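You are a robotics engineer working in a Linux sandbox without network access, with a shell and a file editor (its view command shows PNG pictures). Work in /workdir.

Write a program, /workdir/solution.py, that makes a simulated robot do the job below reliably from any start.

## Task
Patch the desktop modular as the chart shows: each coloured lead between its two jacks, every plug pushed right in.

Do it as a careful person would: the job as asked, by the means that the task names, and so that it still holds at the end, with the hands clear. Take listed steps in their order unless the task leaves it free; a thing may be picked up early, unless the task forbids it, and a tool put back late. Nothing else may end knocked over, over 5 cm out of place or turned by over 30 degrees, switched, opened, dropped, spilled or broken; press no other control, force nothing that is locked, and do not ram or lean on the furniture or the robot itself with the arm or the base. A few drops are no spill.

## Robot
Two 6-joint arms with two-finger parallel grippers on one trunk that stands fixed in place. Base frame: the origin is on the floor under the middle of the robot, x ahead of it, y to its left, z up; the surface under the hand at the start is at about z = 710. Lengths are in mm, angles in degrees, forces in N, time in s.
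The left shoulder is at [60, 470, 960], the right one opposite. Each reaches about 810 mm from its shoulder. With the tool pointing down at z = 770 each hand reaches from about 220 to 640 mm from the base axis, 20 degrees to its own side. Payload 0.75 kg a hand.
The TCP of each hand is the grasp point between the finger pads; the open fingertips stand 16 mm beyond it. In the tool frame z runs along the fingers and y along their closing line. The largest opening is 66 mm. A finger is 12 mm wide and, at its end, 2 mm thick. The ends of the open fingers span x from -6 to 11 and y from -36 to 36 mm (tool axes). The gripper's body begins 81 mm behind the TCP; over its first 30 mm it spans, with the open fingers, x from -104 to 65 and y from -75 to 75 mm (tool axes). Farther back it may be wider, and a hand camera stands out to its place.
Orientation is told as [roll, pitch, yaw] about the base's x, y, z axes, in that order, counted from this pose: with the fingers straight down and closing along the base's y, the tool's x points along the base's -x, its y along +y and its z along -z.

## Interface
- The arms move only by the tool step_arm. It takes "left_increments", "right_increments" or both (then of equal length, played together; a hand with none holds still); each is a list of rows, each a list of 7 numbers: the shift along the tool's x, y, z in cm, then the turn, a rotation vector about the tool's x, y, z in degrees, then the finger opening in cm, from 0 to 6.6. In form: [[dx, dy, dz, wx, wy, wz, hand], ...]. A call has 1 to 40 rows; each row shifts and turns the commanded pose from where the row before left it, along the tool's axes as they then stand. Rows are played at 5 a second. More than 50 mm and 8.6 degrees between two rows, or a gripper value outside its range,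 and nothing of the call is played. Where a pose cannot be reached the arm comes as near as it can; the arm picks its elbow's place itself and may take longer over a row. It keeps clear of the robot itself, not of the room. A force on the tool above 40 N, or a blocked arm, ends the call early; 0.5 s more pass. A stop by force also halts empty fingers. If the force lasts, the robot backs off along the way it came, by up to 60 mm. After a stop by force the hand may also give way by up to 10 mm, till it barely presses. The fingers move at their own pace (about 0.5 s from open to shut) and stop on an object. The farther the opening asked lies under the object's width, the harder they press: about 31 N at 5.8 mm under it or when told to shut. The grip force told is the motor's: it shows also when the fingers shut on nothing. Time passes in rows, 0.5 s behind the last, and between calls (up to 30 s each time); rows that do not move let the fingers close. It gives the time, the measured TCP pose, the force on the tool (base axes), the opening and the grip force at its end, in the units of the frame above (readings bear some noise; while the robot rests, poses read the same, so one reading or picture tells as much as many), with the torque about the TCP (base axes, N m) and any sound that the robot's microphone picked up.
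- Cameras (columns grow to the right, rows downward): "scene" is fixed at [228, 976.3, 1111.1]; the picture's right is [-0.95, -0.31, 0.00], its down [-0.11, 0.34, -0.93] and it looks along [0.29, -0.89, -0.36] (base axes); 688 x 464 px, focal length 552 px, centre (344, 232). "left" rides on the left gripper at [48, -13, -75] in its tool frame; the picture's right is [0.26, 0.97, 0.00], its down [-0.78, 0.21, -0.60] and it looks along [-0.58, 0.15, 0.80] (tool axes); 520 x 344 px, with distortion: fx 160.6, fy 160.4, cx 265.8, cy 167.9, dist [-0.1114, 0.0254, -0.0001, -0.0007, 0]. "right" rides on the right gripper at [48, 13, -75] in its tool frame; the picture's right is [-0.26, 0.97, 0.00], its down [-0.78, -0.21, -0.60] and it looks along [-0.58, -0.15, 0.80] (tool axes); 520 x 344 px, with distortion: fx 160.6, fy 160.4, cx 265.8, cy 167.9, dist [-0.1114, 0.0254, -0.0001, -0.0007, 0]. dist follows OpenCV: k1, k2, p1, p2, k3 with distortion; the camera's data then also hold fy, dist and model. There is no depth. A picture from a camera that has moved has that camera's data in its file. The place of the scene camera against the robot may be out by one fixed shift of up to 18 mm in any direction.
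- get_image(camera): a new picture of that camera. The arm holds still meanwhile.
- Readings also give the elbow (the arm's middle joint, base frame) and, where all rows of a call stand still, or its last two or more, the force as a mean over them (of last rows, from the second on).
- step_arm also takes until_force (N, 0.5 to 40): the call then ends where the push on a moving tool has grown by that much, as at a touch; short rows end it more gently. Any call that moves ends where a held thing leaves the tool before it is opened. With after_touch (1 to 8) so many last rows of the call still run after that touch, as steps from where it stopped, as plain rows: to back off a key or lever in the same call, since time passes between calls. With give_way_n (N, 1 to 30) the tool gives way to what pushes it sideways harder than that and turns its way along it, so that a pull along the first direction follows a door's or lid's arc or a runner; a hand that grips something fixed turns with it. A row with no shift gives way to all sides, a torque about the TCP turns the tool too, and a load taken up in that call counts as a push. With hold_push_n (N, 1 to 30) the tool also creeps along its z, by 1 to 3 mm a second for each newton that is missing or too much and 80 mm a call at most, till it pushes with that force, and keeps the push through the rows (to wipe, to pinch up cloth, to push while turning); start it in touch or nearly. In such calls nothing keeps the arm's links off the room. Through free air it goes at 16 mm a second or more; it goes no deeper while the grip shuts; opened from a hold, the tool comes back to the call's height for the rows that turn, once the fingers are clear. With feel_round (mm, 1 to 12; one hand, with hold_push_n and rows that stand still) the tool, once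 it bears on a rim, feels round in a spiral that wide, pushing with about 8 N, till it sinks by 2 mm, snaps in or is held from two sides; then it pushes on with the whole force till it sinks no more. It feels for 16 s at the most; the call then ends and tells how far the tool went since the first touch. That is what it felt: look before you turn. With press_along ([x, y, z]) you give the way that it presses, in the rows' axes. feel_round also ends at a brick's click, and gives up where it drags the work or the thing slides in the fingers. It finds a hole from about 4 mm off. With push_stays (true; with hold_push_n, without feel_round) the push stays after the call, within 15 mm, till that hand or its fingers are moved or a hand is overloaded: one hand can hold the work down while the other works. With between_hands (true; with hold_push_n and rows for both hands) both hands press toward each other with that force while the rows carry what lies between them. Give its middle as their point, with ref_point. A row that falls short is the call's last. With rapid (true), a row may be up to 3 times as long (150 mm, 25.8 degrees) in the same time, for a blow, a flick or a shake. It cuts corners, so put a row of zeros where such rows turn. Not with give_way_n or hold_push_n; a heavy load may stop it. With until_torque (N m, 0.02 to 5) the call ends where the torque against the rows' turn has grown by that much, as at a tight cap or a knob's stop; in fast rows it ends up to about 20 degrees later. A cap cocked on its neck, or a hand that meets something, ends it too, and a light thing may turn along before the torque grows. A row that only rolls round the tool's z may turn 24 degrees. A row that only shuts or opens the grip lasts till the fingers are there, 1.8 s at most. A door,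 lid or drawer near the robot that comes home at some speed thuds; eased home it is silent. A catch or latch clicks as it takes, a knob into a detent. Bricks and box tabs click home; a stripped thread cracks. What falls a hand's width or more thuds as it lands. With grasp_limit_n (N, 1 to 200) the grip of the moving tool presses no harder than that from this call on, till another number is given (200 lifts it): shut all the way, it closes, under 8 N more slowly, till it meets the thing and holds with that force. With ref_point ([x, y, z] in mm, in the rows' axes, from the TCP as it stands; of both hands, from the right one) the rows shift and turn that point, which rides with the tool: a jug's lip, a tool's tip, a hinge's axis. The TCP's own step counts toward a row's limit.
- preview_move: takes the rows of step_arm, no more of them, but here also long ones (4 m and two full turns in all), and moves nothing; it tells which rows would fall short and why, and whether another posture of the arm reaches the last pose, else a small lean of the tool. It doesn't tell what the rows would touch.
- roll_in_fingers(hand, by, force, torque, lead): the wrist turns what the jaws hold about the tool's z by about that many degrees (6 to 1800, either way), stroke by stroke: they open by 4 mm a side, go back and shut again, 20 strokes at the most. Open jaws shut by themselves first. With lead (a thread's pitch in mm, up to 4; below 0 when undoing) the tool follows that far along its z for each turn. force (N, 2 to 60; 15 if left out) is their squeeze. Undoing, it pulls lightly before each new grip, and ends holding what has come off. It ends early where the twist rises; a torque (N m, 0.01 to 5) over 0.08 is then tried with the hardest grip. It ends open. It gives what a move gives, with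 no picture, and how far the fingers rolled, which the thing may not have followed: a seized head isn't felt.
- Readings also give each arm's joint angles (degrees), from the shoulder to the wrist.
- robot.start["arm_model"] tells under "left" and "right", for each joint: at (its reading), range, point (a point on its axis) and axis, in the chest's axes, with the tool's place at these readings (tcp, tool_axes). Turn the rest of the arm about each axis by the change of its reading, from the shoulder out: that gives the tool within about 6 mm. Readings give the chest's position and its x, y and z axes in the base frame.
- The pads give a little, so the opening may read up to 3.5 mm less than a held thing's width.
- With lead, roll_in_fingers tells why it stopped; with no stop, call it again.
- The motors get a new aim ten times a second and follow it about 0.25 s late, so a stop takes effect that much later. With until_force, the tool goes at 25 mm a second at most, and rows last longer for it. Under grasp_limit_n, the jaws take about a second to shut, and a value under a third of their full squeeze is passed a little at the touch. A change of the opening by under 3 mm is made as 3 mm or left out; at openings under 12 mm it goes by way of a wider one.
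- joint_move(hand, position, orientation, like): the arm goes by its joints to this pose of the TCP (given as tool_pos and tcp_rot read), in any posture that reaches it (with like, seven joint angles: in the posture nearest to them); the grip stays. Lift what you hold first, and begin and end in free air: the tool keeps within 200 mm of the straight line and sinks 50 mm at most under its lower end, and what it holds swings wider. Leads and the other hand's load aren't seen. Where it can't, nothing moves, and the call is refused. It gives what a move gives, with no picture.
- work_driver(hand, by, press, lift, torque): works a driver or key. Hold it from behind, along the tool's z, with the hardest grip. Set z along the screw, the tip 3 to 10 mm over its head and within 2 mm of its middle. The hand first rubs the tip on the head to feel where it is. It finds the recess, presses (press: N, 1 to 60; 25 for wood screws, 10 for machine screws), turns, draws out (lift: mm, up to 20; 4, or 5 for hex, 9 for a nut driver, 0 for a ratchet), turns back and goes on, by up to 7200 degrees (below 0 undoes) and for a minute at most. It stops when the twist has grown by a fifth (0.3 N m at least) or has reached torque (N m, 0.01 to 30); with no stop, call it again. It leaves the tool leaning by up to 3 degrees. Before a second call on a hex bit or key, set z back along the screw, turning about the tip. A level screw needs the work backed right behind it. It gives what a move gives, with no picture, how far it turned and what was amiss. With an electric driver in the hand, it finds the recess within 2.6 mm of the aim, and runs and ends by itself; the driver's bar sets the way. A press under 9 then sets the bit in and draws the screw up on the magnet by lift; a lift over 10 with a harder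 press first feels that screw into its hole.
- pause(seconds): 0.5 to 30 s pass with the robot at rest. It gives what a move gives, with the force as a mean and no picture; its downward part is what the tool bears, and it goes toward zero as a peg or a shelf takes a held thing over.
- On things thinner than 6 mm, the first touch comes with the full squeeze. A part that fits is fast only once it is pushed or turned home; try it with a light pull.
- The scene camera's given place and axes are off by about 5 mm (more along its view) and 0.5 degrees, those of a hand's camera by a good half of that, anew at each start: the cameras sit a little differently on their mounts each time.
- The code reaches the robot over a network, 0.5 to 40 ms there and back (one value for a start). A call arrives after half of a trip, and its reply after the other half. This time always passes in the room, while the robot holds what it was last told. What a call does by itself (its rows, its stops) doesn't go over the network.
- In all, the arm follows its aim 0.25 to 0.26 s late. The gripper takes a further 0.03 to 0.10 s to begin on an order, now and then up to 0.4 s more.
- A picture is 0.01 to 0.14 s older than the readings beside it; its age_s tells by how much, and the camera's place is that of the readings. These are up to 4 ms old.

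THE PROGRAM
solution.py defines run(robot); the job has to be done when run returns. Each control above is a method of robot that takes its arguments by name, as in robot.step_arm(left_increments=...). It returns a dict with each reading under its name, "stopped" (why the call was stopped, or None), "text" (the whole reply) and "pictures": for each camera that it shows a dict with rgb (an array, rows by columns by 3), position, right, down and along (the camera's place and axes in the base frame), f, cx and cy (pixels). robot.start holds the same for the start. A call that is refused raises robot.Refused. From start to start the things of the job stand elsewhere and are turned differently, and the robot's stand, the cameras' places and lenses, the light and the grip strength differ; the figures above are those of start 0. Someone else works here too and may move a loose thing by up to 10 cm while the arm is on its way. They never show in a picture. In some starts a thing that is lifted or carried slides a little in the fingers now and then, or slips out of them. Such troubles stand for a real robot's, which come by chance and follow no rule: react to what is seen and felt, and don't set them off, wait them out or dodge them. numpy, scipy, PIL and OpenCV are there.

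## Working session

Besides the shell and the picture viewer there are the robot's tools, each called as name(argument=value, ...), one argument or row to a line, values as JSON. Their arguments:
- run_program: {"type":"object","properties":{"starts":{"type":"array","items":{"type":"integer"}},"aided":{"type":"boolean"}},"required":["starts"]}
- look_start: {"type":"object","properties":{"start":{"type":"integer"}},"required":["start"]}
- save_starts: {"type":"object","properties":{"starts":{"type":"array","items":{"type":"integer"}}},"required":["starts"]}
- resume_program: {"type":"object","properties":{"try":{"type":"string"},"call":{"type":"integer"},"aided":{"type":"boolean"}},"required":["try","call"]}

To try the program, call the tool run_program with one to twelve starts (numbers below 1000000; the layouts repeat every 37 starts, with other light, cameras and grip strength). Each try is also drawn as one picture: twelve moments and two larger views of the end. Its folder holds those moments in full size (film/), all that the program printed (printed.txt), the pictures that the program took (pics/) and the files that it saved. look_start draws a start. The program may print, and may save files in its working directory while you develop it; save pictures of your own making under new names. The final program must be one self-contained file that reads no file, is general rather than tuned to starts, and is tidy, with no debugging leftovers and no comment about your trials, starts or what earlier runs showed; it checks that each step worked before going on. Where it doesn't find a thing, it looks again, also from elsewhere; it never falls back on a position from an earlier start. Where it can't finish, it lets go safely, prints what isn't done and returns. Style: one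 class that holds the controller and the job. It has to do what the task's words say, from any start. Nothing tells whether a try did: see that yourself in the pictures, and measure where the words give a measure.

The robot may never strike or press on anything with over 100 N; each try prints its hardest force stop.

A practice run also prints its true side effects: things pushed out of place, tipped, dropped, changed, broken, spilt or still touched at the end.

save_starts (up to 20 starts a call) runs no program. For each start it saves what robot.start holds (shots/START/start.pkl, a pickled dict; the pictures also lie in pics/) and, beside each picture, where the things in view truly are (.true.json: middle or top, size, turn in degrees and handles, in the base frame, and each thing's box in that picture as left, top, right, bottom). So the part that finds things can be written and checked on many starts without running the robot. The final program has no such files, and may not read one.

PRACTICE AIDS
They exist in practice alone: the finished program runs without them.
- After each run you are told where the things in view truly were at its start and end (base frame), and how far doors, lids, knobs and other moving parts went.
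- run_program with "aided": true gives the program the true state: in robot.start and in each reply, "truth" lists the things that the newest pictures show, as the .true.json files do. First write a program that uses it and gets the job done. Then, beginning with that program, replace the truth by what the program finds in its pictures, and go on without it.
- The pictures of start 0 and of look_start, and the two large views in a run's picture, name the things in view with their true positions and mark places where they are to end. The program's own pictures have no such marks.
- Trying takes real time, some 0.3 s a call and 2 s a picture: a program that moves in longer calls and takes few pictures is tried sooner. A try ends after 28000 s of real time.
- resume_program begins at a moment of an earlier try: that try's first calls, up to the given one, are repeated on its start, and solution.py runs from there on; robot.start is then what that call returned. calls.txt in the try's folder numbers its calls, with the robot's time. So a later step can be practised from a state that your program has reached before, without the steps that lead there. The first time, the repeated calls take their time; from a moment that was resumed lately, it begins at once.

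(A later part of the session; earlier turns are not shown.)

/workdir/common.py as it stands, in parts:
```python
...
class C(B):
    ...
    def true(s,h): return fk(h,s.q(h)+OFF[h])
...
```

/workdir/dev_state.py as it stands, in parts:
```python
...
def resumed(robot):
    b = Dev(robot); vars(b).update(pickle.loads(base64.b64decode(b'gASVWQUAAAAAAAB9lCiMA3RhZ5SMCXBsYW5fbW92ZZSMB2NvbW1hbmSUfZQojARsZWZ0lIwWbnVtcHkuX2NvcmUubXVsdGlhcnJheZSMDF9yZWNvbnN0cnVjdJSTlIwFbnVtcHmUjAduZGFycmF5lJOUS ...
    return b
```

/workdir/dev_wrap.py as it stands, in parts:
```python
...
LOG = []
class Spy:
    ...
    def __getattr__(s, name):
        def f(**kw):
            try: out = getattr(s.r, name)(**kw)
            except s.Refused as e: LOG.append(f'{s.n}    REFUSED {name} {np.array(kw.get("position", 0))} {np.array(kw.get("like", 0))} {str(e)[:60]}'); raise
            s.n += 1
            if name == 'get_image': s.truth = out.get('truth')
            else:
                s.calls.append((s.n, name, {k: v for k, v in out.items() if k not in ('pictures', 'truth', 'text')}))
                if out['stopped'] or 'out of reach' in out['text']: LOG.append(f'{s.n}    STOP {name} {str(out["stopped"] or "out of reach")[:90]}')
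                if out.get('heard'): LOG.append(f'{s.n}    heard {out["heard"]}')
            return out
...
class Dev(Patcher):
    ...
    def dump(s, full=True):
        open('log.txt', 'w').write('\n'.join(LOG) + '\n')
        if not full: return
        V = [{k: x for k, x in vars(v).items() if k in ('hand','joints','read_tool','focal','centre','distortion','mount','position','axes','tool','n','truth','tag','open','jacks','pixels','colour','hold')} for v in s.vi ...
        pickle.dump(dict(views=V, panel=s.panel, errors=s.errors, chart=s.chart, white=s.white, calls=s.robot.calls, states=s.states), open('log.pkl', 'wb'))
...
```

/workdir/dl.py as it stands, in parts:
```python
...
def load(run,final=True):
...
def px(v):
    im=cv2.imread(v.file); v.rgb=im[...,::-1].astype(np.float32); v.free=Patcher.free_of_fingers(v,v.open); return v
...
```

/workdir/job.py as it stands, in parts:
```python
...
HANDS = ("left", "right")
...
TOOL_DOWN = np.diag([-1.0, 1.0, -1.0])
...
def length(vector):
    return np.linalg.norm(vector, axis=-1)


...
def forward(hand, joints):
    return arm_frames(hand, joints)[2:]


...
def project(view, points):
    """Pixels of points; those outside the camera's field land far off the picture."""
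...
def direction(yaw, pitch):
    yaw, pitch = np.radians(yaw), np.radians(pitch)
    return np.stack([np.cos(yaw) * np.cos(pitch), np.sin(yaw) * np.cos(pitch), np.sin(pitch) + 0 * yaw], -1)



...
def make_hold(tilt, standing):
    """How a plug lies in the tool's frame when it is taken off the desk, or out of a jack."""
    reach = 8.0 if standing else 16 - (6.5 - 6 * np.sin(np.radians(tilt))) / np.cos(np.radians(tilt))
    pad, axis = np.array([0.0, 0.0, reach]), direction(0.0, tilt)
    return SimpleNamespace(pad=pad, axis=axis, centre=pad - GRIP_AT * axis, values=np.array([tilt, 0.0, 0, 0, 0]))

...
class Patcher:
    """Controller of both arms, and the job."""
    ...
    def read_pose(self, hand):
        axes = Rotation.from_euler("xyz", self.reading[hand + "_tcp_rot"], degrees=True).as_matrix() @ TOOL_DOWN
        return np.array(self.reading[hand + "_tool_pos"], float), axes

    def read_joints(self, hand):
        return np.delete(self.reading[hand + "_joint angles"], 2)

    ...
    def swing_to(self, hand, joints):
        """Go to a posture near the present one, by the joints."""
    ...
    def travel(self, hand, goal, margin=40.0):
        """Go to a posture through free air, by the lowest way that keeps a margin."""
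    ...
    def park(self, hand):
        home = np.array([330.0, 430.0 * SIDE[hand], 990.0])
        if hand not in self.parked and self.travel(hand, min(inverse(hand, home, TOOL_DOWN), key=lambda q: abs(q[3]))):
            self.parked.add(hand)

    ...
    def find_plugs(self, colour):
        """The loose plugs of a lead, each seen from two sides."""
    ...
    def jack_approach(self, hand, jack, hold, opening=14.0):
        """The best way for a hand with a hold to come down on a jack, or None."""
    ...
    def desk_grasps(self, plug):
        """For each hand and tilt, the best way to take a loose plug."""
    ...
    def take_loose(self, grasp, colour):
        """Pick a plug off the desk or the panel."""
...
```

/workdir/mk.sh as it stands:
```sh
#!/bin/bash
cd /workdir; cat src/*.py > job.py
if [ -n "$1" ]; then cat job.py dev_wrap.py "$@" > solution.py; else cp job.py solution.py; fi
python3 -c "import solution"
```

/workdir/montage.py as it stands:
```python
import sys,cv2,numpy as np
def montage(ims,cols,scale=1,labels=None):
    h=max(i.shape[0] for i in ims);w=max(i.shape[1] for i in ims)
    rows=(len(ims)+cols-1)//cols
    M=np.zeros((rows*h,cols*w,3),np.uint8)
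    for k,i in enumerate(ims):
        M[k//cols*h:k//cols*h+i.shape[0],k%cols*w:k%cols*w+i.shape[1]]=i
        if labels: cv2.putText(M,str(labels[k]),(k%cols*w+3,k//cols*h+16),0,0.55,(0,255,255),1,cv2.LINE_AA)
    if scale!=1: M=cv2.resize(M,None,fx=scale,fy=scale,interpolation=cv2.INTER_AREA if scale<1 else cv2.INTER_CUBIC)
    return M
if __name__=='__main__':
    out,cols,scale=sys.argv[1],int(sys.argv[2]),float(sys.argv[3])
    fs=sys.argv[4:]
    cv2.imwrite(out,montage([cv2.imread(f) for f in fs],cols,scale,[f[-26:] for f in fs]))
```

View /workdir/v.png

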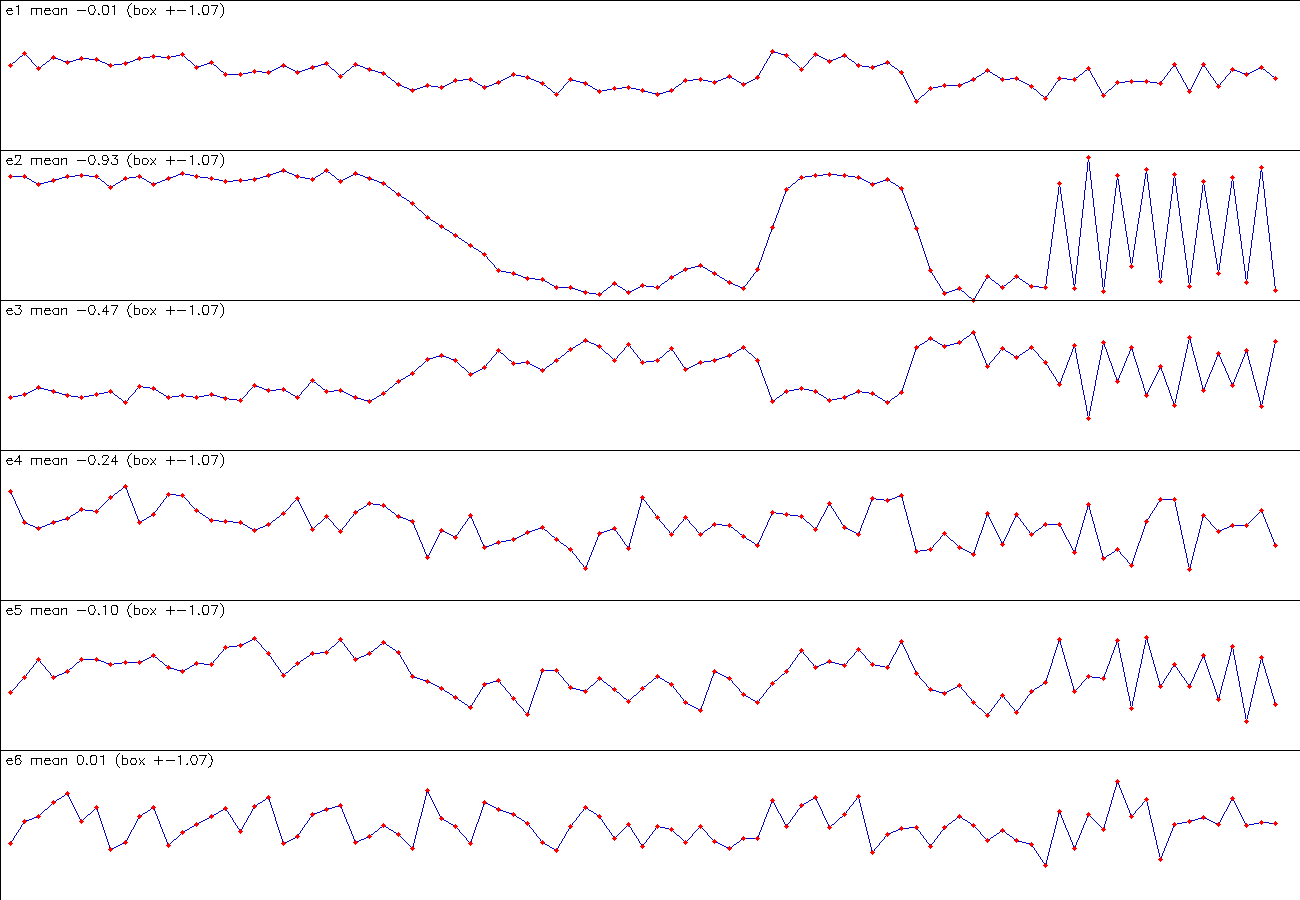

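```bash
cd /workdir
cat dl.py; python3 - <<'E'
import json,glob
for n in range(37):
    T={}
    for f in glob.glob(f'/workdir/shots/{n}/pics/*.true.json'):
        d=json.load(open(f)); d=d if isinstance(d,list) else d.get('things',d)
        for t in d:
            if 'lead' in t['name']: T[t['name'].split()[0]]=t['centre']
    print(n,' '.join(f'{k[:3]}{[int(x) for x in v]}'.replace(' ','') for k,v in sorted(T.items(),key=lambda kv:-kv[1][1])))
E
```

```text
import pickle,cv2,numpy as np,glob,sys
from job import *
from montage import montage
np.set_printoptions(suppress=True,linewidth=200,precision=2)
def load(run,final=True):
    run=glob.glob(f'runs/{run}*')[0] if not run.startswith('runs') else run
    L=pickle.load(open(run+'/log.pkl','rb')); b=Patcher.__new__(Patcher); b.panel=L['panel']; b.errors=L['errors']; b.chart=L['chart']; b.plugged={}; b.calls=L['calls']; b.log=L; b.white=L.get('white',{}); b.standing={}; b.seated=set()
    V=[]
    F=sorted([f for f in glob.glob(run+'/pics/*.png') if 'scene' not in f and not f.split('/')[-1].startswith('000')],key=lambda f:int(f.split('/')[-1].split('_')[0])); F=F[len(F)-len(L['views']):]
    for d,f in zip(L['views'],F):
        v=SimpleNamespace(**d); v.file=f; V.append(v); assert v.hand in f
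        if final: b.place_camera(v,b.errors[v.hand])
    return b,V
def px(v):
    im=cv2.imread(v.file); v.rgb=im[...,::-1].astype(np.float32); v.free=Patcher.free_of_fingers(v,v.open); return v
def show(v,gamma=0.8):
    im=(255*(px(v).rgb[...,::-1]/255)**gamma).astype(np.uint8).copy()
    cs,_=cv2.findContours((v.free<0.5).astype(np.uint8),cv2.RETR_LIST,cv2.CHAIN_APPROX_NONE); cv2.drawContours(im,cs,-1,(255,0,255),1); return im
def tplugs(v): return [t for t in (v.truth or []) if t['name'].endswith('plug')]
def scatter(x,y,c=None,w=270,h=190,yl=None,title=''):
    im=np.full((h,w,3),255,np.uint8); x=np.array(x,float); y=np.array(y,float); yl=yl or (y.min()-1e-6,y.max()+1e-6)
    X=lambda a:int(8+(a-x.min())/(np.ptp(x)+1e-9)*(w-16)); Y=lambda a:int(h-8-(a-yl[0])/(yl[1]-yl[0])*(h-16))
    cv2.line(im,(0,Y(0)),(w,Y(0)),(200,200,200)); cv2.line(im,(X(0),0),(X(0),h),(200,200,200)); cv2.rectangle(im,(0,0),(w-1,h-1),(0,0,0))
    for i in range(len(x)): cv2.circle(im,(X(x[i]),Y(y[i])),2,(0,0,220) if c is not None and c[i]>0 else (220,0,0),-1)
    cv2.putText(im,f'{title} x {x.min():.2f}..{x.max():.2f} y {yl[0]:.1f}..{yl[1]:.1f}',(3,12),0,0.38,(0,0,0),1,cv2.LINE_AA); return im
0 blu[465,554,713] ora[545,336,713] yel[448,278,713] gre[550,-201,715] pur[427,-234,713] red[461,-348,713]
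1 blu[417,490,713] ora[509,309,714] yel[478,252,715] pur[458,-234,713] gre[468,-346,713] red[512,-498,713]
2 blu[411,411,713] ora[503,234,715] yel[519,208,716] pur[433,-305,713] red[498,-414,713] gre[315,-422,713]
3 blu[436,470,713] ora[456,325,713] yel[407,260,713] pur[415,-241,713] gre[412,-330,713] red[404,-423,713]
4 blu[497,290,713] ora[409,243,713] yel[450,137,713] pur[438,-360,713] gre[571,-395,713] red[475,-618,713]
5 blu[402,458,713] ora[501,283,713] yel[501,213,713] pur[466,-289,713] gre[587,-366,713] red[561,-506,713]
6 blu[466,393,713] ora[361,351,713] yel[369,262,713] pur[398,-266,713] gre[283,-317,713] red[495,-369,713]
7 blu[474,471,713] ora[435,403,714] yel[398,358,714] pur[421,-223,713] gre[462,-311,714] red[493,-348,714]
8 blu[556,262,714] ora[450,249,713] yel[333,176,713] pur[420,-365,715] gre[316,-396,714] red[574,-439,713]
9 blu[569,481,713] ora[404,333,715] yel[376,302,714] pur[527,-225,713] gre[385,-324,713] red[573,-392,713]
10 blu[569,433,716] ora[418,360,714] yel[421,311,714] pur[416,-212,713] gre[429,-291,713] red[320,-460,713]
11 blu[355,434,715] ora[442,366,713] yel[368,199,713] pur[402,-308,713] gre[300,-414,714] red[408,-439,714]
12 blu[388,500,713] ora[549,404,713] yel[408,350,713] pur[393,-163,713] gre[433,-236,713] red[448,-370,713]
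13 blu[345,421,713] ora[382,346,713] yel[447,242,713] pur[375,-302,713] gre[491,-302,717] red[278,-413,713]
14 blu[535,479,713] ora[346,406,713] yel[496,293,713] pur[414,-210,713] gre[520,-272,713] red[379,-309,713]
15 ora[504,398,719] blu[390,376,713] yel[433,255,713] pur[506,-277,713] gre[339,-386,713] red[363,-462,713]
16 blu[330,360,715] ora[385,356,716] yel[441,278,713] pur[425,-250,714] gre[541,-298,714] red[415,-328,716]
17 blu[309,403,713] ora[388,311,713] yel[417,221,713] pur[425,-277,713] gre[381,-405,713] red[553,-409,713]
18 blu[344,399,713] ora[409,337,713] yel[434,252,713] pur[506,-230,713] gre[397,-351,713] red[478,-416,713]
19 blu[446,506,713] ora[457,332,716] yel[506,331,714] pur[435,-232,713] gre[410,-353,713] red[408,-435,713]
20 blu[320,498,713] ora[509,305,713] yel[346,275,713] pur[375,-275,713] gre[433,-339,713] red[332,-428,715]
21 blu[589,522,713] ora[332,415,713] yel[506,280,713] pur[382,-212,713] gre[428,-301,713] red[558,-409,713]
22 ora[447,378,713] blu[607,261,718] yel[480,248,713] pur[499,-279,713] gre[478,-362,713] red[488,-546,713]
23 blu[391,408,713] ora[478,324,713] yel[374,187,713] pur[498,-274,734] gre[383,-349,713] red[512,-450,713]
24 blu[534,602,713] ora[363,508,713] yel[481,351,713] pur[411,-161,713] gre[538,-180,714] red[335,-387,713]
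25 ora[340,368,713] blu[510,308,713] yel[437,236,713] pur[370,-254,713] gre[286,-373,713] red[418,-383,713]
26 blu[359,522,713] ora[470,430,713] yel[402,350,713] pur[331,-168,713] gre[374,-236,713] red[504,-323,713]
27 blu[355,486,713] ora[513,323,713] yel[423,277,713] pur[511,-266,713] gre[436,-335,713] red[419,-482,713]
28 blu[513,469,713] ora[532,361,713] yel[437,291,713] pur[453,-179,713] gre[359,-275,715] red[480,-312,713]
29 blu[420,277,716] ora[403,265,714] yel[399,173,713] pur[464,-341,713] gre[373,-447,715] red[450,-518,714]
30 blu[405,477,713] ora[427,350,713] yel[377,268,724] pur[485,-208,714] gre[443,-230,715] red[316,-315,713]
31 blu[507,396,718] ora[406,388,713] yel[442,264,713] pur[426,-262,713] gre[538,-383,713] red[419,-453,713]
32 blu[441,333,713] ora[317,274,713] yel[383,205,713] pur[409,-324,713] gre[381,-396,713] red[297,-545,713]
33 blu[491,260,715] ora[415,206,718] yel[433,155,713] pur[443,-342,713] gre[538,-480,713] red[332,-501,713]
34 blu[483,453,713] ora[412,350,713] yel[404,260,713] pur[551,-174,739] gre[391,-284,713] red[537,-410,713]
35 ora[387,314,713] blu[494,269,714] yel[366,207,713] pur[393,-320,713] gre[293,-421,714] red[499,-427,713]
36 blu[480,507,713] ora[539,320,713] yel[428,284,713] pur[433,-255,713] gre[534,-314,713] red[335,-362,713]
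```

```bash
cd /workdir && cat montage.py; python3 - <<'E'
import cv2,numpy as np
ims=[]
for n in (2,8,10,13,15,16,22,29,30,33,31,19):
    im=cv2.imread(f'shots/{n}/pics/000_scene.png')[120:440,40:600].copy(); cv2.putText(im,str(n),(5,20),0,0.7,(0,0,255),2); ims.append(im)
cv2.imwrite('v.png',np.vstack([np.hstack(ims[i:i+3]) for i in range(0,12,3)]))
E
```

```text
import sys,cv2,numpy as np
def montage(ims,cols,scale=1,labels=None):
    h=max(i.shape[0] for i in ims);w=max(i.shape[1] for i in ims)
    rows=(len(ims)+cols-1)//cols
    M=np.zeros((rows*h,cols*w,3),np.uint8)
    for k,i in enumerate(ims):
        M[k//cols*h:k//cols*h+i.shape[0],k%cols*w:k%cols*w+i.shape[1]]=i
        if labels: cv2.putText(M,str(labels[k]),(k%cols*w+3,k//cols*h+16),0,0.55,(0,255,255),1,cv2.LINE_AA)
    if scale!=1: M=cv2.resize(M,None,fx=scale,fy=scale,interpolation=cv2.INTER_AREA if scale<1 else cv2.INTER_CUBIC)
    return M
if __name__=='__main__':
    out,cols,scale=sys.argv[1],int(sys.argv[2]),float(sys.argv[3])
    fs=sys.argv[4:]
    cv2.imwrite(out,montage([cv2.imread(f) for f in fs],cols,scale,[f[-26:] for f in fs]))
```

View /workdir/v.png

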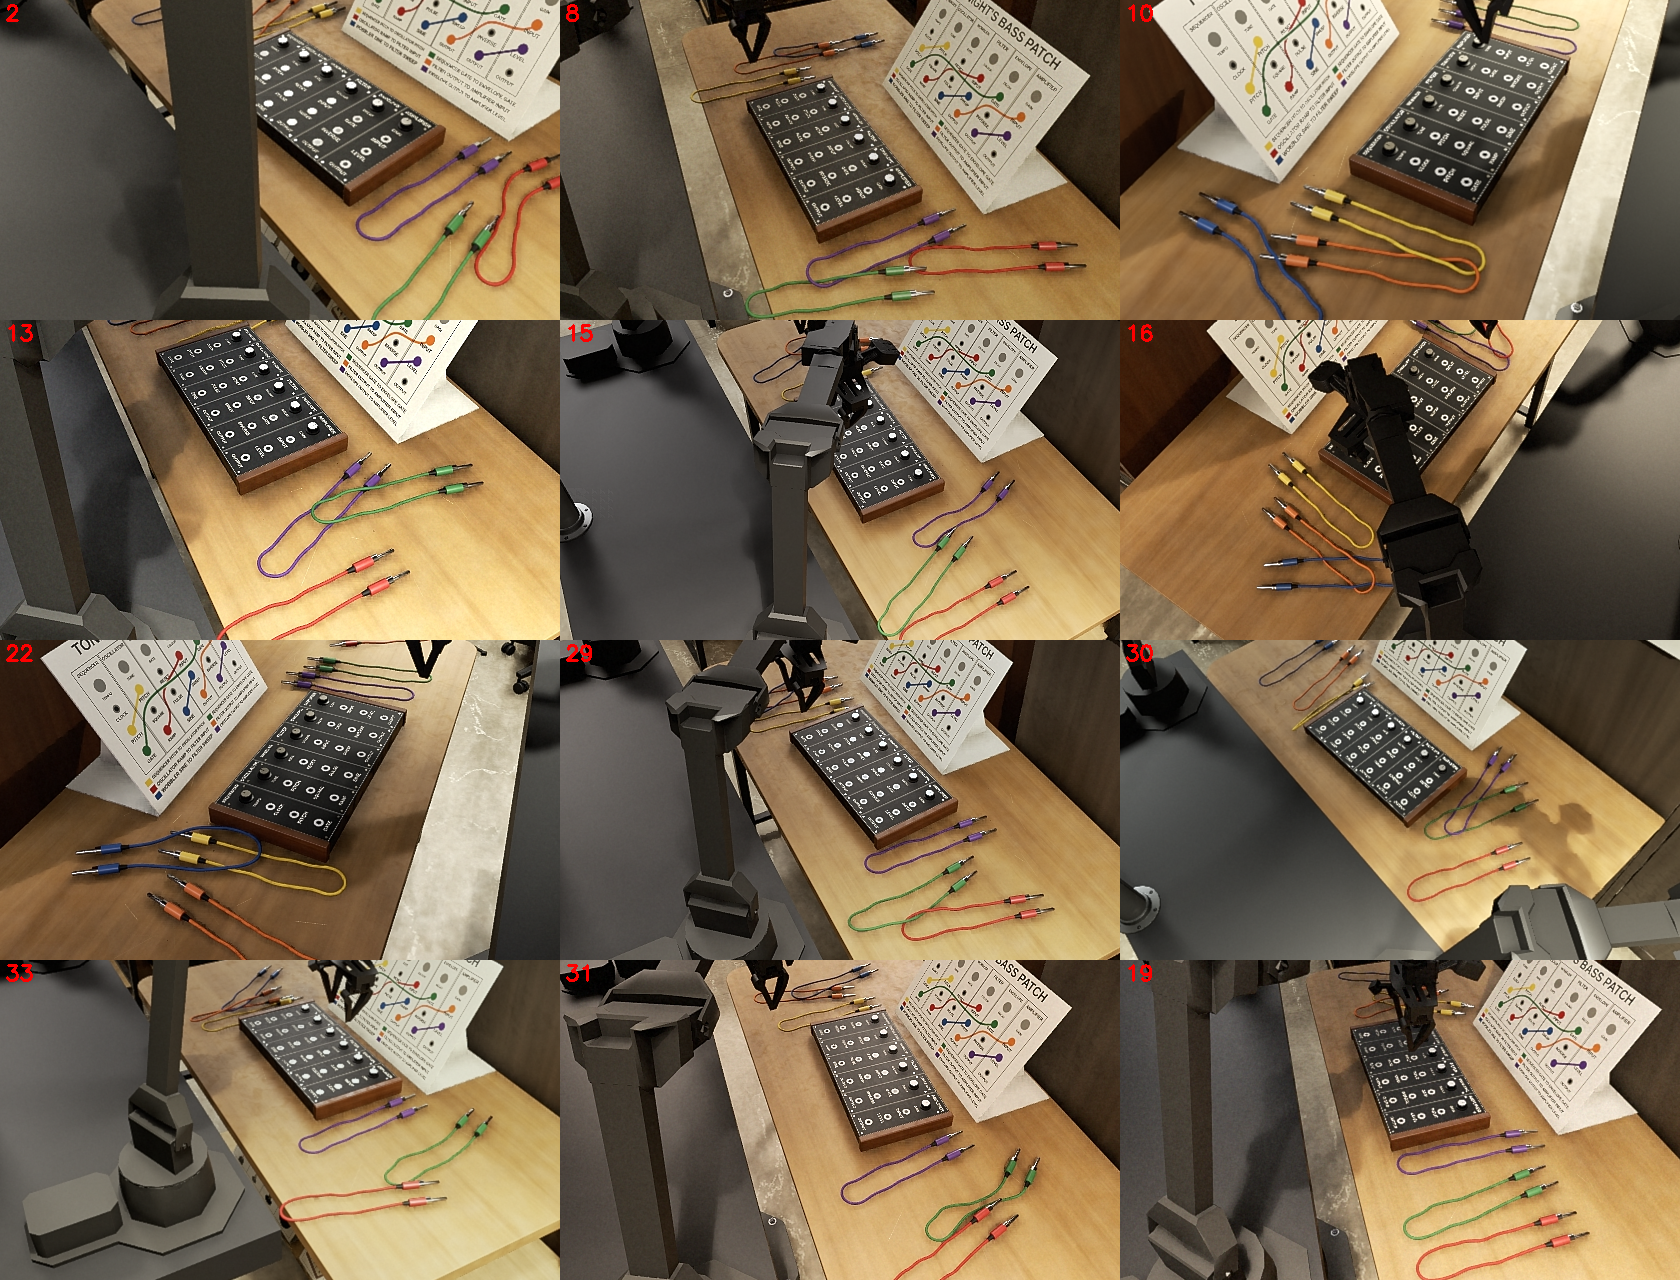

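```bash
cd /workdir && cat t_hold.py | head -30; cat > t_h2.py <<'E'
from dl import *
b,V=load('016',final=True)
ims=[];L=[]
for v in V:
    if v.n in (214,226,245,329,339,528,538,700,710,782,796,1098):
        px(v); im=(255*(v.rgb[...,::-1]/255)**0.7).astype(np.uint8)
        h=v.hold; tcp,R=v.tool; p=project(v,(h.centre+10*h.axis)@R.T+tcp).astype(int)
        x0=int(np.clip(p[0]-50,0,420)); y0=int(np.clip(p[1]-65,0,214))
        ims.append(cv2.resize(im[y0:y0+130,x0:x0+100],None,fx=2.8,fy=2.8,interpolation=cv2.INTER_CUBIC)); L.append(v.n)
cv2.imwrite('v.png',montage(ims,6,1,L))
E
python3 t_h2.py
```

```text
from dl import *
def draw_hold(v,h,box=(40,170,235,325),z=2.0):
    im=cv2.resize((255*(cv2.imread(v.file)[box[0]:box[1],box[2]:box[3]]/255)**0.55).astype(np.uint8),None,fx=z,fy=z,interpolation=cv2.INTER_CUBIC)
    for p in on_plugs(v,(v.tool[1]@h.centre+v.tool[0])[None],(v.tool[1]@h.axis)[None],(INSIDE+OUTSIDE)/2)[0]:
        q=((p-[box[2],box[0]]+.5)*z-.5).round().astype(int)
        cv2.circle(im,(int(q[0]),int(q[1])),1,(0,0,255),-1)
    return im
if __name__=='__main__':
  b,V=load('runs/015_start0'); b.white={h:b.panel_tint([px(v) for v in V if v.hand==h and v.tag=='cal']) for h in ['left']}
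  ims=[]
  for v in V:
    if v.n in (62,65,71,81,149,152,158,164,170,174,190):
        px(v); b.add_cues(v,'blue'); h=b.fit_hold([v],make_hold(45,False)); c=v.tool[1]@h.centre+v.tool[0]; ax=v.tool[1]@h.axis
        t=min([t for t in v.truth if t['name']=='blue patch plug'],key=lambda t:length(c-t['centre']))
        print(v.n,h.values,round(h.paint,2),round(h.edges,2),'tip',h.centre+40*h.axis,'err',c-t['centre'],'tilt',round(np.degrees(np.arccos(-ax[2])),1),t['tilt'])
        if v.n in (62,71,149,158,164,174): ims.append(draw_hold(v,h,(50,160,250,315),3.5))
  cv2.imwrite('v/a.png',np.hstack(ims))
```

View /workdir/v.png

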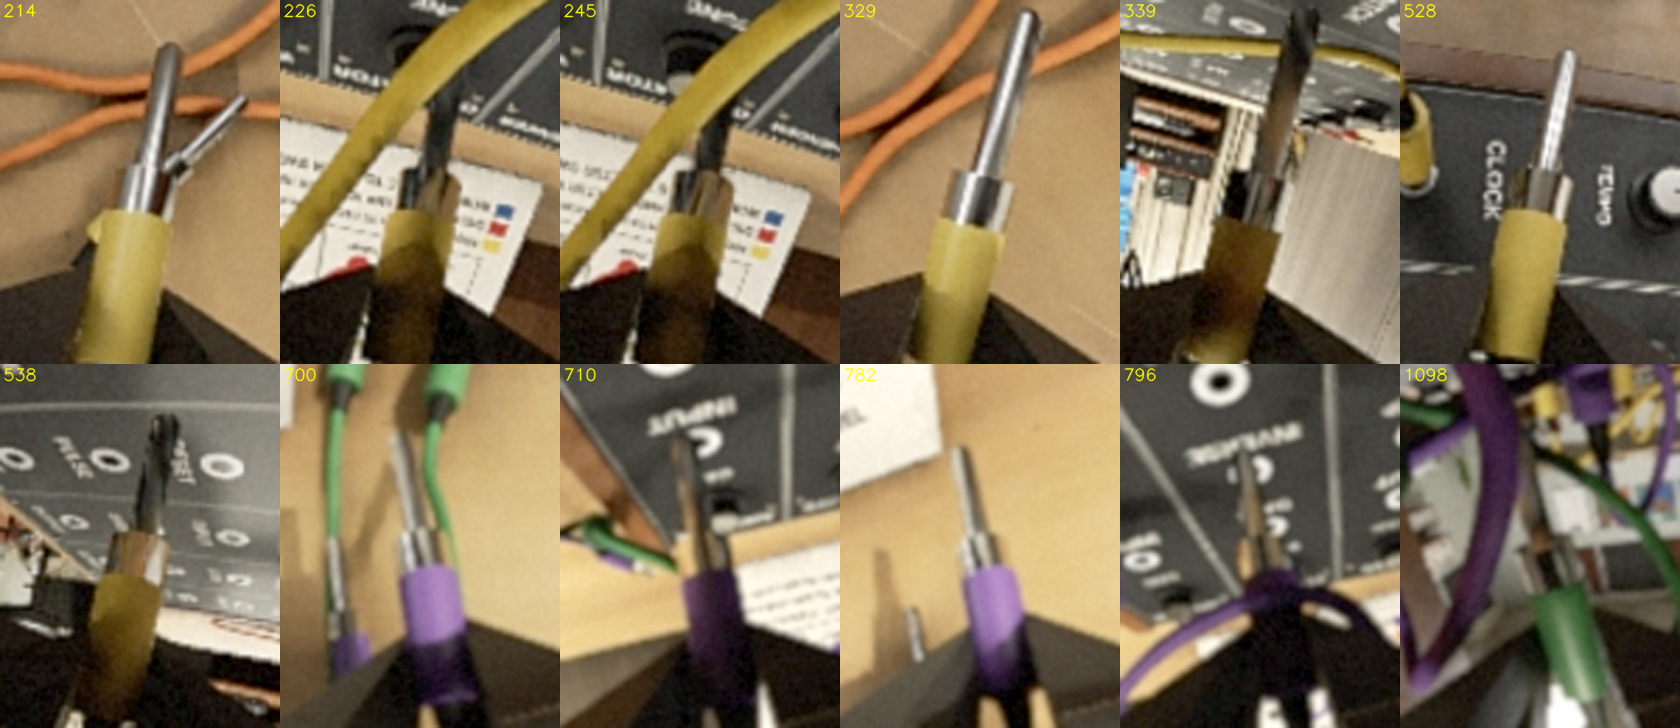

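```bash
cd /workdir && cat t_plan.py | head -40; for r in 019_start4 019_start7; do python3 t_fric2.py $r | grep -E '^[123] e' | sed -E 's/e=.*res [0-9.]+//; s/tau [-0-9.+]+//g' | paste - - - ; done
```

```text
from dl import *
import json,time
class R: start={h+k:v for h in HANDS for k,v in (('_tool_pos',[400,0,900]),('_tcp_rot',[0,0,0]))}
W={'yellow':[(0,1),(1,0)],'green':[(0,2),(4,0)],'red':[(1,2),(3,0)],'blue':[(2,2),(3,1)],'orange':[(3,2),(5,0)],'purple':[(4,2),(5,1)]}
def things(n):
    T=[]
    for f in glob.glob(f'shots/{n}/pics/*.true.json'):
        for t in json.load(open(f))['things']:
            if all(t['name']!=u['name'] or length(np.array(t['centre'])-u['centre'])>5 for u in T): T.append(t)
    return T
for n in map(int,sys.argv[1:]):
    t0=time.time(); b0,V=load(f'runs/011_start{n}'); b=Patcher(R); b.panel=b0.panel; b.chart=(max(b.panel[0]+190,620),b.panel[1],0); b.wiring=W
    T=things(n); P={c:[SimpleNamespace(centre=np.array([*t['centre'][:2],b.desk_z()+t['centre'][2]-710]),axis=direction((t['yaw']+180)%180-90,0.),colour=c) for t in T if t['name']==c+' patch plug'] for c in W}
    b.find_plugs=lambda c:P[c]; out=[]
    for c in ("yellow", "purple", "green", "orange", "red", "blue"):
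        if len(P[c])<2:
            out.append(c+'?'); b.seated|=set(W[c]); b.standing.update({j:c for j in W[c]}); continue
        s=c[0].upper()+':'
        for k in range(7):
            if b.seated.issuperset(W[c]): break
            m=b.plan_move(c)
            if not m: s+=' FAIL'; break
            g,j,_=m; ap=b.jack_approach(g.hand,j,g.hold)
            if g.jack: del b.standing[g.jack]
            else:
                P[c]=[p for p in P[c] if p is not g.plug]
            for p in P[c]:
                o=(p.centre-b.jack_place(j))*[1,1,0]
                if length(o)>310: p.centre=np.array([*(b.jack_place(j)+310*unit(o))[:2],b.desk_z()+7]); p.axis=unit(o)
            b.standing[j]=c
            if j in W[c]: b.seated.add(j)
            s+=f" {g.hand[0]}{g.hold.values[0]:.0f}{'' if g.jack else '/%d'%g.roll}>{j[0]}{j[1]}({g.merit:.1f},{ap.merit:.1f})"
        out.append(s)
    print(n,b.panel.round(),round(time.time()-t0),'s',' | '.join(out))
1  | up e 0.12+-0.12  | dn e -0.08+-0.08 	2  | up e -0.20+-0.07  | dn e -1.71+-0.17 	3  | up e 0.09+-0.17  | dn e -0.81+-0.11 
1  | up e 0.14+-0.08  | dn e -0.12+-0.08 	2  | up e -0.31+-0.13  | dn e -1.99+-0.01 	3  | up e 0.22+-0.17  | dn e -0.82+-0.19 
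1  | up e 0.02+-0.09  | dn e -0.18+-0.14 	2  | up e -0.30+-0.05  | dn e -1.61+-0.08 	3  | up e -0.02+-0.26  | dn e -0.97+-0.15 
1  | up e 0.12+-0.08  | dn e -0.19+-0.08 	2  | up e -0.19+-0.06  | dn e -1.79+-0.18 	3  | up e 0.12+-0.14  | dn e -0.76+-0.22 
1  | up e 0.18+-0.09  | dn e -0.20+-0.15 	2  | up e -0.25+-0.11  | dn e -1.91+-0.02 	3  | up e 0.11+-0.15  | dn e -0.92+-0.14 
1  | up e 0.10+-0.06  | dn e -0.11+-0.15 	2  | up e -0.11+-0.17  | dn e -1.84+-0.07 	3  | up e 0.12+-0.15  | dn e -0.95+-0.14 
1  | up e 0.13+-0.03  | dn e -0.11+-0.04 	2  | up e -0.28+-0.16  | dn e -2.03+-0.17 	3  | up e 0.09+-0.18  | dn e -0.87+-0.28 
1  | up e 0.11+-0.09  | dn e -0.11+-0.06 	2  | up e -0.24+-0.00  | dn e -1.65+-0.11 	3  | up e 0.14+-0.15  | dn e -0.81+-0.12 
1  | up e 0.08+-0.05  | dn e -0.05+-0.08 	2  | up e -0.29+-0.07  | dn e -1.81+-0.12 	3  | up e -0.07+-0.24  | dn e -0.73+-0.14 
1  | up e 0.16+-0.09  | dn e -0.03+-0.03 	2  | up e -0.35+-0.14  | dn e -1.98+-0.07 	3  | up e -0.05+-0.14  | dn e -0.99+-0.20 
```

```bash
cd /workdir && cat > t_worst.py <<'E'
from dl import *
import json,time
class R: start={h+k:v for h in HANDS for k,v in (('_tool_pos',[400,0,900]),('_tcp_rot',[0,0,0]))}
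W={'yellow':[(0,1),(1,0)],'green':[(0,2),(4,0)],'red':[(1,2),(3,0)],'blue':[(2,2),(3,1)],'orange':[(3,2),(5,0)],'purple':[(4,2),(5,1)]}
def things(n):
    T=[]
    for f in glob.glob(f'shots/{n}/pics/*.true.json'):
        for t in json.load(open(f))['things']:
            if all(t['name']!=u['name'] or length(np.array(t['centre'])-u['centre'])>5 for u in T): T.append(t)
    return T
if __name__=='__main__':
  for n in (0,1,2,3,4,5,6,7,8,9,23,34):
    b0,V=load(f'runs/011_start{n}'); b=Patcher(R); b.panel=b0.panel; b.chart=(max(b.panel[0]+190,620),b.panel[1],0); b.wiring=W
    if n==0: print([(t['name'],t['centre'],t.get('yaw')) for t in things(n) if 'patch' not in t['name']][:8])
    out=[]
    for c in W:
        for j in W[c]:
            b.standing={k:d for d in W for k in W[d] if k!=j}; b.seated=set(b.standing)
            s=''
            for h in HANDS:
                ok=[t for t in (25,33,40,45,54) if b.jack_approach(h,j,make_hold(t,t>50),14)]
                s+=h[0]+(str(ok[0]) if ok else '--')
            out.append(f'{j[0]}{j[1]}:{s}')
    print(n,b.panel[:2].round(),' '.join(out))
E
time python3 t_worst.py
```

```text
[]
0 [393.  58.] 01:l25r-- 10:l33r-- 02:l25r-- 40:l33r33 12:l33r33 30:l33r45 22:l33r33 31:l45r33 32:l33r33 50:l54r25 42:l33r33 51:l33r25
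1 [462.   6.] 01:l25r-- 10:l33r45 02:l25r33 40:l--r33 12:l25r25 30:l40r54 22:l25r25 31:l33r33 32:l25r25 50:l--r25 42:l25r25 51:l--r25
2 [411. -53.] 01:l25r45 10:l33r40 02:l25r33 40:l--r33 12:l33r33 30:l40r40 22:l33r33 31:l45r45 32:l33r33 50:l--r25 42:l33r25 51:l--r25
3 [461.  -5.] 01:l25r-- 10:l33r40 02:l25r25 40:l--r33 12:l25r25 30:l33r54 22:l25r25 31:l33r45 32:l25r25 50:l--r25 42:l25r25 51:l--r25
4 [ 439. -105.] 01:l25r40 10:l33r40 02:l25r33 40:l--r33 12:l33r33 30:l--r33 22:l33r33 31:l45r33 32:l33r25 50:l--r25 42:l--r25 51:l--r25
5 [485. -52.] 01:l25r45 10:l33r45 02:l25r25 40:l--r33 12:l25r25 30:l40r54 22:l25r25 31:l45r33 32:l25r25 50:l--r25 42:l33r25 51:l--r25
6 [413.   6.] 01:l25r-- 10:l33r45 02:l25r33 40:l33r33 12:l25r33 30:l33r33 22:l33r33 31:l33r45 32:l33r33 50:l--r25 42:l33r33 51:l33r25
7 [467.  49.] 01:l25r-- 10:l33r-- 02:l25r-- 40:l40r40 12:l25r25 30:l40r45 22:l25r25 31:l45r45 32:l25r25 50:l--r25 42:l25r25 51:l45r25
8 [ 423. -116.] 01:l25r33 10:l33r33 02:l25r33 40:l--r33 12:l33r33 30:l--r33 22:l33r33 31:l45r33 32:l33r25 50:l--r25 42:l--r25 51:l--r25
9 [412.  -5.] 01:l25r45 10:l33r45 02:l25r33 40:l40r40 12:l25r33 30:l40r45 22:l25r33 31:l45r45 32:l25r33 50:l--r25 42:l25r25 51:l45r25
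23 [394. -67.] 01:l25r33 10:l33r33 02:l25r33 40:l--r33 12:l33r33 30:l33r33 22:l33r33 31:l33r33 32:l33r33 50:l--r25 42:l33r25 51:l--r25
34 [458.   6.] 01:l25r-- 10:l33r45 02:l25r-- 40:l--r40 12:l25r25 30:l40r45 22:l25r25 31:l45r45 32:l25r25 50:l--r25 42:l25r25 51:l--r25
real	1m2.324s
user	0m57.741s
sys	0m4.432s
```

```bash
cd /workdir && python3 - <<'E'
import pickle,glob,numpy as np
from job import *
np.set_printoptions(suppress=True,linewidth=200,precision=0)
Q=[]
for f in glob.glob('runs/01[1-8]*/log.pkl'):
    L=pickle.load(open(f,'rb')); prev=None
    for n,name,r in L['calls']:
        q={h:np.delete(r[h+'_joint angles'],2) for h in HANDS}
        if name=='joint_move' and prev:
            h=max(HANDS,key=lambda h:np.abs(q[h]-prev[h]).sum()); Q.append((prev[h],q[h]))
        prev=q
Q=np.array(Q); print(len(Q), np.sort(np.abs(Q[:,1,4]))[:40])
for a,b in Q[np.argsort(np.abs(Q[:,1,4]))[:14]]: print(a,b)
print('crossings',sum(Q[:,0,4]*Q[:,1,4]<0))
for a,b in Q[Q[:,0,4]*Q[:,1,4]<0][:14]: print(a,b)
E
grep -h REFUSED runs/*/log.txt | cut -c1-150 | head -20; grep -h "joint_move" runs/018_start0/printed.txt | head
```

```text
2167 [0. 0. 0. 0. 0. 0. 0. 1. 1. 1. 1. 1. 1. 1. 1. 1. 1. 2. 2. 2. 2. 2. 2. 2. 2. 2. 2. 2. 2. 2. 2. 2. 2. 3. 3. 3. 3. 3. 3. 3.]
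[ 48.  35.  91. 105. -38. -73.] [ 38.  18.  97.  70.   0. -45.]
[  33.   -8.  145.   28.   10. -157.] [  37.   -3.  138.   61.    0. -147.]
[ 22.  13. 140. 121.  20.   9.] [ 31.  19. 117. 115.   0. -20.]
[ 12.  26. 100.  25.  31. -15.] [ 20.  17. 119.  29.  -0. -16.]
[ 35.  12. 152.  -2. -35. 131.] [ 32.  14. 132.   6.   0.  70.]
[  2.  25. 136. -29. -30.  10.] [  5.  24. 121.  -3.   0.  -1.]
[ 18.  15. 131. -86. -27. 152.] [ 38.  15. 129. -78.   0. 149.]
[ 58.  41.  87. 109. -34.  68.] [ 44.  27. 114.  83.   1.  57.]
[  30.   29.   89. -107.  -32.  152.] [ 42.  26.  97. -71.   1. 155.]
[ 53.  19. 112. -44.  21.  89.] [ 43.  16. 117. -76.   1.  89.]
[ 54.  21. 110. -43.  21.  86.] [ 45.  18. 115. -73.   1.  84.]
[ 21.  11. 144. 127.  19.   1.] [ 31.  18. 119. 122.  -1. -28.]
[ 56.  28. 111.  93.  -5.  58.] [ 56.  28. 113.  47.  -1.  32.]
[ 13.  24. 136.  -7. -30.  -2.] [ 10.  22. 122.   4.   1. -12.]
crossings 222
[ 54.   6. 132. -63.  16. 107.] [  28.    1.  137. -104.  -24.   77.]
[ 55.  20. 125. 136. -19.  49.] [ 34.  12. 142. 145.  16.  -8.]
[ 48.  18. 115. -86.   7.  97.] [  39.   12.  122. -123.  -14.  102.]
[ 57.  33. 102. 147. -27.  34.] [ 42.  21. 125. 165.   7. -25.]
[ 42.  21. 125. 165.   7. -25.] [ 46.  27.  98. 150. -16. -69.]
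[ 46.  31.  97.  44.  -8. 108.] [33. 29. 84. 22. 30. 63.]
[ -0.  37. 104.   7.  13.  -6.] [  3.  28. 128.   2. -22.  -2.]
[  3.  28. 128.   2. -22.  -2.] [  2.  29. 113.  19.   9.  10.]
[ 25.  26. 112.  48.   6. -28.] [ 38.  31. 117.  64. -26. -38.]
[ 38.  31. 117.  64. -26. -38.] [ 30.  18. 118.  44.   8. -22.]
[ 50.  19. 114. -40.  16.  82.] [ 40.  18. 116. -74.  -5.  84.]
[ 53.  30. 106. 122. -22.  61.] [ 35.  22. 124. 114.  11.  27.]
[ 35.  22. 124. 114.  11.  27.] [ 42.  27.  97. 124. -14. -41.]
[ 46.  32.  96.  46.  -9. 109.] [33. 29. 83. 25. 30. 63.]
171    REFUSED joint_move [484.5 251.9 864. ] [ 26.6  15.9   0.  122.7 -27.3  -3.3 -51.1] it found no way there; nothing moved
172    REFUSED joint_move [482.  252.9 899.5] [ 26.6  10.5   0.  124.3 -27.1  -3.1 -51.6] it found no way there; nothing moved
173    REFUSED joint_move [481.2 253.7 899.4] [ 26.6  10.3   0.  124.5 -27.2  -3.  -51.7] it found no way there; nothing moved
173    REFUSED joint_move [479.6 254.5 877.4] [ 26.6  13.2   0.  124.1 -27.2  -3.  -51.7] it found no way there; nothing moved
174    REFUSED joint_move [479.6 254.5 899.4] [ 26.6  10.1   0.  124.8 -27.2  -3.  -51.7] it found no way there; nothing moved
175    REFUSED joint_move [477.5 255.7 899.4] [ 26.6   9.7   0.  125.3 -27.3  -3.  -51.5] it found no way there; nothing moved
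35    REFUSED joint_move [482.3 217.  862.4] [ 33.9  18.8   0.  122.2  36.3 -12.5 -67.3] it found no way there; nothing moved
36    REFUSED joint_move [479.9 217.4 898.7] [ 34.   13.4   0.  123.8  35.6 -12.5 -66.9] it found no way there; nothing moved
37    REFUSED joint_move [436.7 223.9 898.9] [ 35.2   7.2   0.  130.9  29.6  -9.4 -67.6] it found no way there; nothing moved
```

```bash
cd /workdir && python3 - <<'E'
import pickle,glob,numpy as np
from job import *
np.set_printoptions(suppress=True,linewidth=200,precision=1)
for run,lo,hi,t in (('018_start0',31,43,32),('016_start0',167,176,22),('016_start0',213,221,29),('016_start0',328,335,10)):
    L=pickle.load(open(f'runs/{run}/log.pkl','rb')); print(run,L['chart'])
    for n,name,r in L['calls']:
        if lo<=n<=hi:
            q=np.delete(r['left_joint angles'],2); p,R=forward('left',q); print(n,name,q,p,'z',R[:,2],'plug',R@direction(0.,t))
for q in ([33.9,18.8,122.2,36.3,-12.5,-67.3],[35.2,7.2,130.9,29.6,-9.4,-67.6],[26.6,15.9,122.7,-27.3,-3.3,-51.1]):
    p,R=forward('left',np.array(q)); print(p,R[:,2],R@direction(0.,30), Rotation.from_matrix(R @ TOOL_DOWN).as_euler("xyz", degrees=True))
E
```

```text
018_start0 (np.float64(648.3927302059544), np.float64(54.82333255848254), np.float64(-0.8663707291576874))
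31 step_arm [ 27.8  47.5  91.9 -55.2  32.4 -81.1] [561.  305.2 723.2] z [ 0.5  0.2 -0.8] plug [0.9 0.4 0. ]
32 step_arm [ 27.7  40.3  93.5 -46.5  37.1 -91.7] [555.3 308.6 772.6] z [ 0.5  0.3 -0.9] plug [ 0.9  0.4 -0. ]
34 joint_move [ 27.7  29.8  98.4 -46.3  37.2 -92. ] [552.1 310.2 841.3] z [ 0.5  0.2 -0.8] plug [0.9 0.4 0. ]
35 joint_move [ 25.1  22.3 111.1  -6.4  12.4 -78.8] [514.2 262.5 843.9] z [ 0.5 -0.2 -0.8] plug [ 0.6  0.7 -0.5]
36 joint_move [ 25.   16.3 113.2  -7.5  12.4 -77.6] [512.2 265.3 883.5] z [ 0.6 -0.2 -0.8] plug [ 0.6  0.7 -0.4]
37 joint_move [ 25.   15.9 113.9  -7.1  12.3 -78.4] [508.9 266.5 882.8] z [ 0.6 -0.2 -0.8] plug [ 0.6  0.7 -0.4]
38 joint_move [ 32.1  17.2 112.2 -27.5  21.  -26.5] [485.2 242.3 871.2] z [ 0.5 -0.1 -0.8] plug [ 0.2  0.8 -0.6]
39 joint_move [ 40.6  19.2 111.  -47.2  29.3  24.7] [466.7 215.9 867. ] z [ 0.6 -0.  -0.8] plug [-0.1  0.7 -0.7]
40 joint_move [ 49.5  22.4 111.1 -67.3  37.8  76.2] [450.4 186.8 865.3] z [ 0.7  0.1 -0.7] plug [-0.2  0.4 -0.9]
41 joint_move [ 57.   26.7 113.8 -88.2  46.4 128.9] [433.3 160.5 860.6] z [ 0.8  0.  -0.5] plug [-0.  0. -1.]
42 step_arm [ 57.2  31.6 114.  -93.1  46.9 135.6] [432.1 161.4 828.6] z [ 0.8  0.  -0.5] plug [-0.  0. -1.]
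43 step_arm [ 57.2  31.9 113.5 -93.   46.9 135.7] [433.3 159.5 828.3] z [ 0.8  0.  -0.5] plug [-0.  0. -1.]
016_start0 (np.float64(648.3927302059544), np.float64(54.82333255848254), np.float64(-0.8663707291576874))
167 step_arm [  28.1   44.9   80.6  -27.6   44.3 -110.5] [569.2 271.4 772.6] z [ 0.3  0.2 -0.9] plug [0.9 0.4 0. ]
168 pause [  28.1   44.9   80.7  -27.6   44.3 -110.5] [568.7 271.6 772.1] z [ 0.3  0.2 -0.9] plug [0.9 0.4 0. ]
170 joint_move [  28.1   34.9   86.   -27.6   44.3 -110.2] [564.2 274.  838.5] z [ 0.4  0.1 -0.9] plug [0.9 0.4 0.1]
171 joint_move [ 27.9  26.  102.7 -27.2  25.6 -87.5] [530.7 265.4 843.5] z [ 0.5 -0.  -0.9] plug [ 0.8  0.6 -0. ]
172 joint_move [ 27.9  20.4 104.5 -27.4  25.7 -87.6] [529.4 266.6 882.8] z [ 0.6 -0.1 -0.8] plug [0.8 0.6 0. ]
173 joint_move [ 27.9  20.1 105.  -27.3  25.8 -87.6] [526.9 267.9 882.2] z [ 0.5 -0.1 -0.8] plug [0.8 0.6 0. ]
174 joint_move [ 27.9  19.7 105.8 -27.5  25.7 -87.3] [523.5 269.8 881.1] z [ 0.5 -0.1 -0.8] plug [0.8 0.6 0. ]
175 joint_move [ 27.9  18.9 106.8 -27.8  25.4 -87.1] [520.1 271.6 882.7] z [ 0.5 -0.1 -0.8] plug [0.8 0.6 0. ]
176 step_arm [ 27.9  30.9 109.9 -61.6  13.5 -51.2] [521.4 272.1 789.9] z [ 0.6 -0.1 -0.8] plug [0.8 0.6 0. ]
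016_start0 (np.float64(648.3927302059544), np.float64(54.82333255848254), np.float64(-0.8663707291576874))
213 pause [ 28.6  45.9  73.6 -20.4  63.2 -86.9] [541.1 278.5 788.5] z [ 0.1  0.3 -1. ] plug [ 0.5  0.8 -0.2]
215 joint_move [ 28.6  32.6  79.2 -20.3  63.2 -87. ] [539.  279.3 880.6] z [ 0.2  0.2 -0.9] plug [ 0.6  0.8 -0.2]
216 joint_move [ 24.7  21.4  99.2   6.7  35.8 -78.2] [511.7 247.2 882.6] z [ 0.3 -0.2 -0.9] plug [ 0.3  0.7 -0.6]
217 joint_move [ 28.7  15.7 116.1  32.8   7.6 -67.4] [487.2 219.8 884.2] z [ 0.5 -0.4 -0.7] plug [ 0.1  0.5 -0.9]
218 joint_move [ 42.3  15.6 123.   60.9 -20.1 -59.1] [459.4 187.6 889.3] z [ 0.8 -0.3 -0.6] plug [-0.   0.2 -1. ]
219 joint_move [ 57.9  23.  115.6  88.8 -48.3 -50. ] [431.1 159.  890.3] z [ 0.9  0.  -0.5] plug [-0.  0. -1.]
220 joint_move [ 57.9  27.6 114.4  89.3 -48.7 -49.8] [431.  160.8 859.1] z [ 0.9  0.  -0.5] plug [-0.   0.1 -1. ]
221 step_arm [ 57.9  29.7 113.8  86.9 -48.7 -46.6] [433.3 156.8 848.8] z [ 0.9  0.  -0.5] plug [-0.  0. -1.]
016_start0 (np.float64(648.3927302059544), np.float64(54.82333255848254), np.float64(-0.8663707291576874))
328 pause [  24.6   42.5   82.   -15.    50.4 -115.3] [544.4 292.  776.4] z [ 0.2  0.1 -1. ] plug [0.9 0.5 0.1]
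330 joint_move [  24.6   32.6   86.9  -14.9   50.5 -115.3] [540.3 293.7 840.8] z [ 0.3  0.1 -1. ] plug [0.8 0.5 0.1]
331 joint_move [  16.2   31.1   89.8   25.6   60.4 -130.8] [488.1 267.5 847. ] z [-0.1 -0.4 -0.9] plug [ 0.7  0.6 -0.5]
332 joint_move [   7.8   32.1  104.2   66.7   70.6 -146.6] [441.8 243.1 866.2] z [-0.2 -0.9 -0.5] plug [ 0.3  0.3 -0.9]
333 joint_move [   7.4   34.5  120.8   94.5   77.4 -157. ] [408.3 228.8 867.8] z [ 0.  -1.  -0.2] plug [ 0. -0. -1.]
334 step_arm [   7.3   37.1  120.9   96.    78.1 -159.7] [407.5 229.6 854.7] z [ 0.  -1.  -0.2] plug [ 0. -0. -1.]
335 pause [   7.2   37.1  120.8   96.    78.1 -159.7] [408.4 230.1 854.9] z [ 0.  -1.  -0.2] plug [ 0. -0. -1.]
[482.3 217.  862.1] [ 0.7 -0.3 -0.6] [ 0.2  0.5 -0.8] [ 35.8 -36.8 -74.5]
[436.8 223.9 899.2] [ 0.7 -0.4 -0.6] [ 0.3  0.5 -0.8] [ 38.9 -34.7 -84. ]
[484.5 251.5 864.4] [ 0.6 -0.3 -0.7] [ 0.6  0.6 -0.5] [  43.6   -9.2 -109.3]
```

```bash
cd /workdir && cat > dev_x.py <<'E'
def run(robot):
    b = resumed(robot); h = 'left'; b.parked = set(); b.command = {k: b.read_pose(k) for k in HANDS}; b.grip = {k: 66. for k in HANDS}
    b.last_seen = {'yellow': [np.array([590, 290, 717.])]}; rng = np.random.default_rng(0)
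    A = np.array([25, 16, 114, -7, 12.3, -78]) + b.errors[h][:6]; B = np.array([33.9, 18.8, 122.2, 36.3, -12.5, -67.3]) + b.errors[h][:6]
    def test(tag):
        b.travel(h, A)
        for d in ([0]*6, [0,0,0,0,25,0], [0,0,0,0,-12,0], [0,0,0,-36,0,0], [0,0,0,30,0,0], [0,0,0,0,0,40], [0,0,0,0,0,-40], [0,-12,-10,0,0,0], [-15,0,0,0,0,0], [0,0,0,0,12,0]):
            ok = b.swing_to(h, B + d); LOG.append(f'{tag} {d} {ok} {b.read_joints(h)}')
            if ok: b.swing_to(h, A)
    try:
        b.park('right'); test('empty')
        plugs = b.find_plugs('yellow')
        g = max((g for p in plugs for g in b.desk_grasps(p) if g.hold.values[0] in (33, 40)), key=lambda g: g.merit)
        b.take_loose(g, 'yellow'); test('held')
    except Exception: LOG.append(traceback.format_exc()); print(traceback.format_exc()[-300:])
    b.dump()
E
sed -i 's/{str(e)\[:60\]}/{str(e)[:160]}/' dev_wrap.py; ./mk.sh dev_state.py dev_x.py
```

```text
(no output)
```

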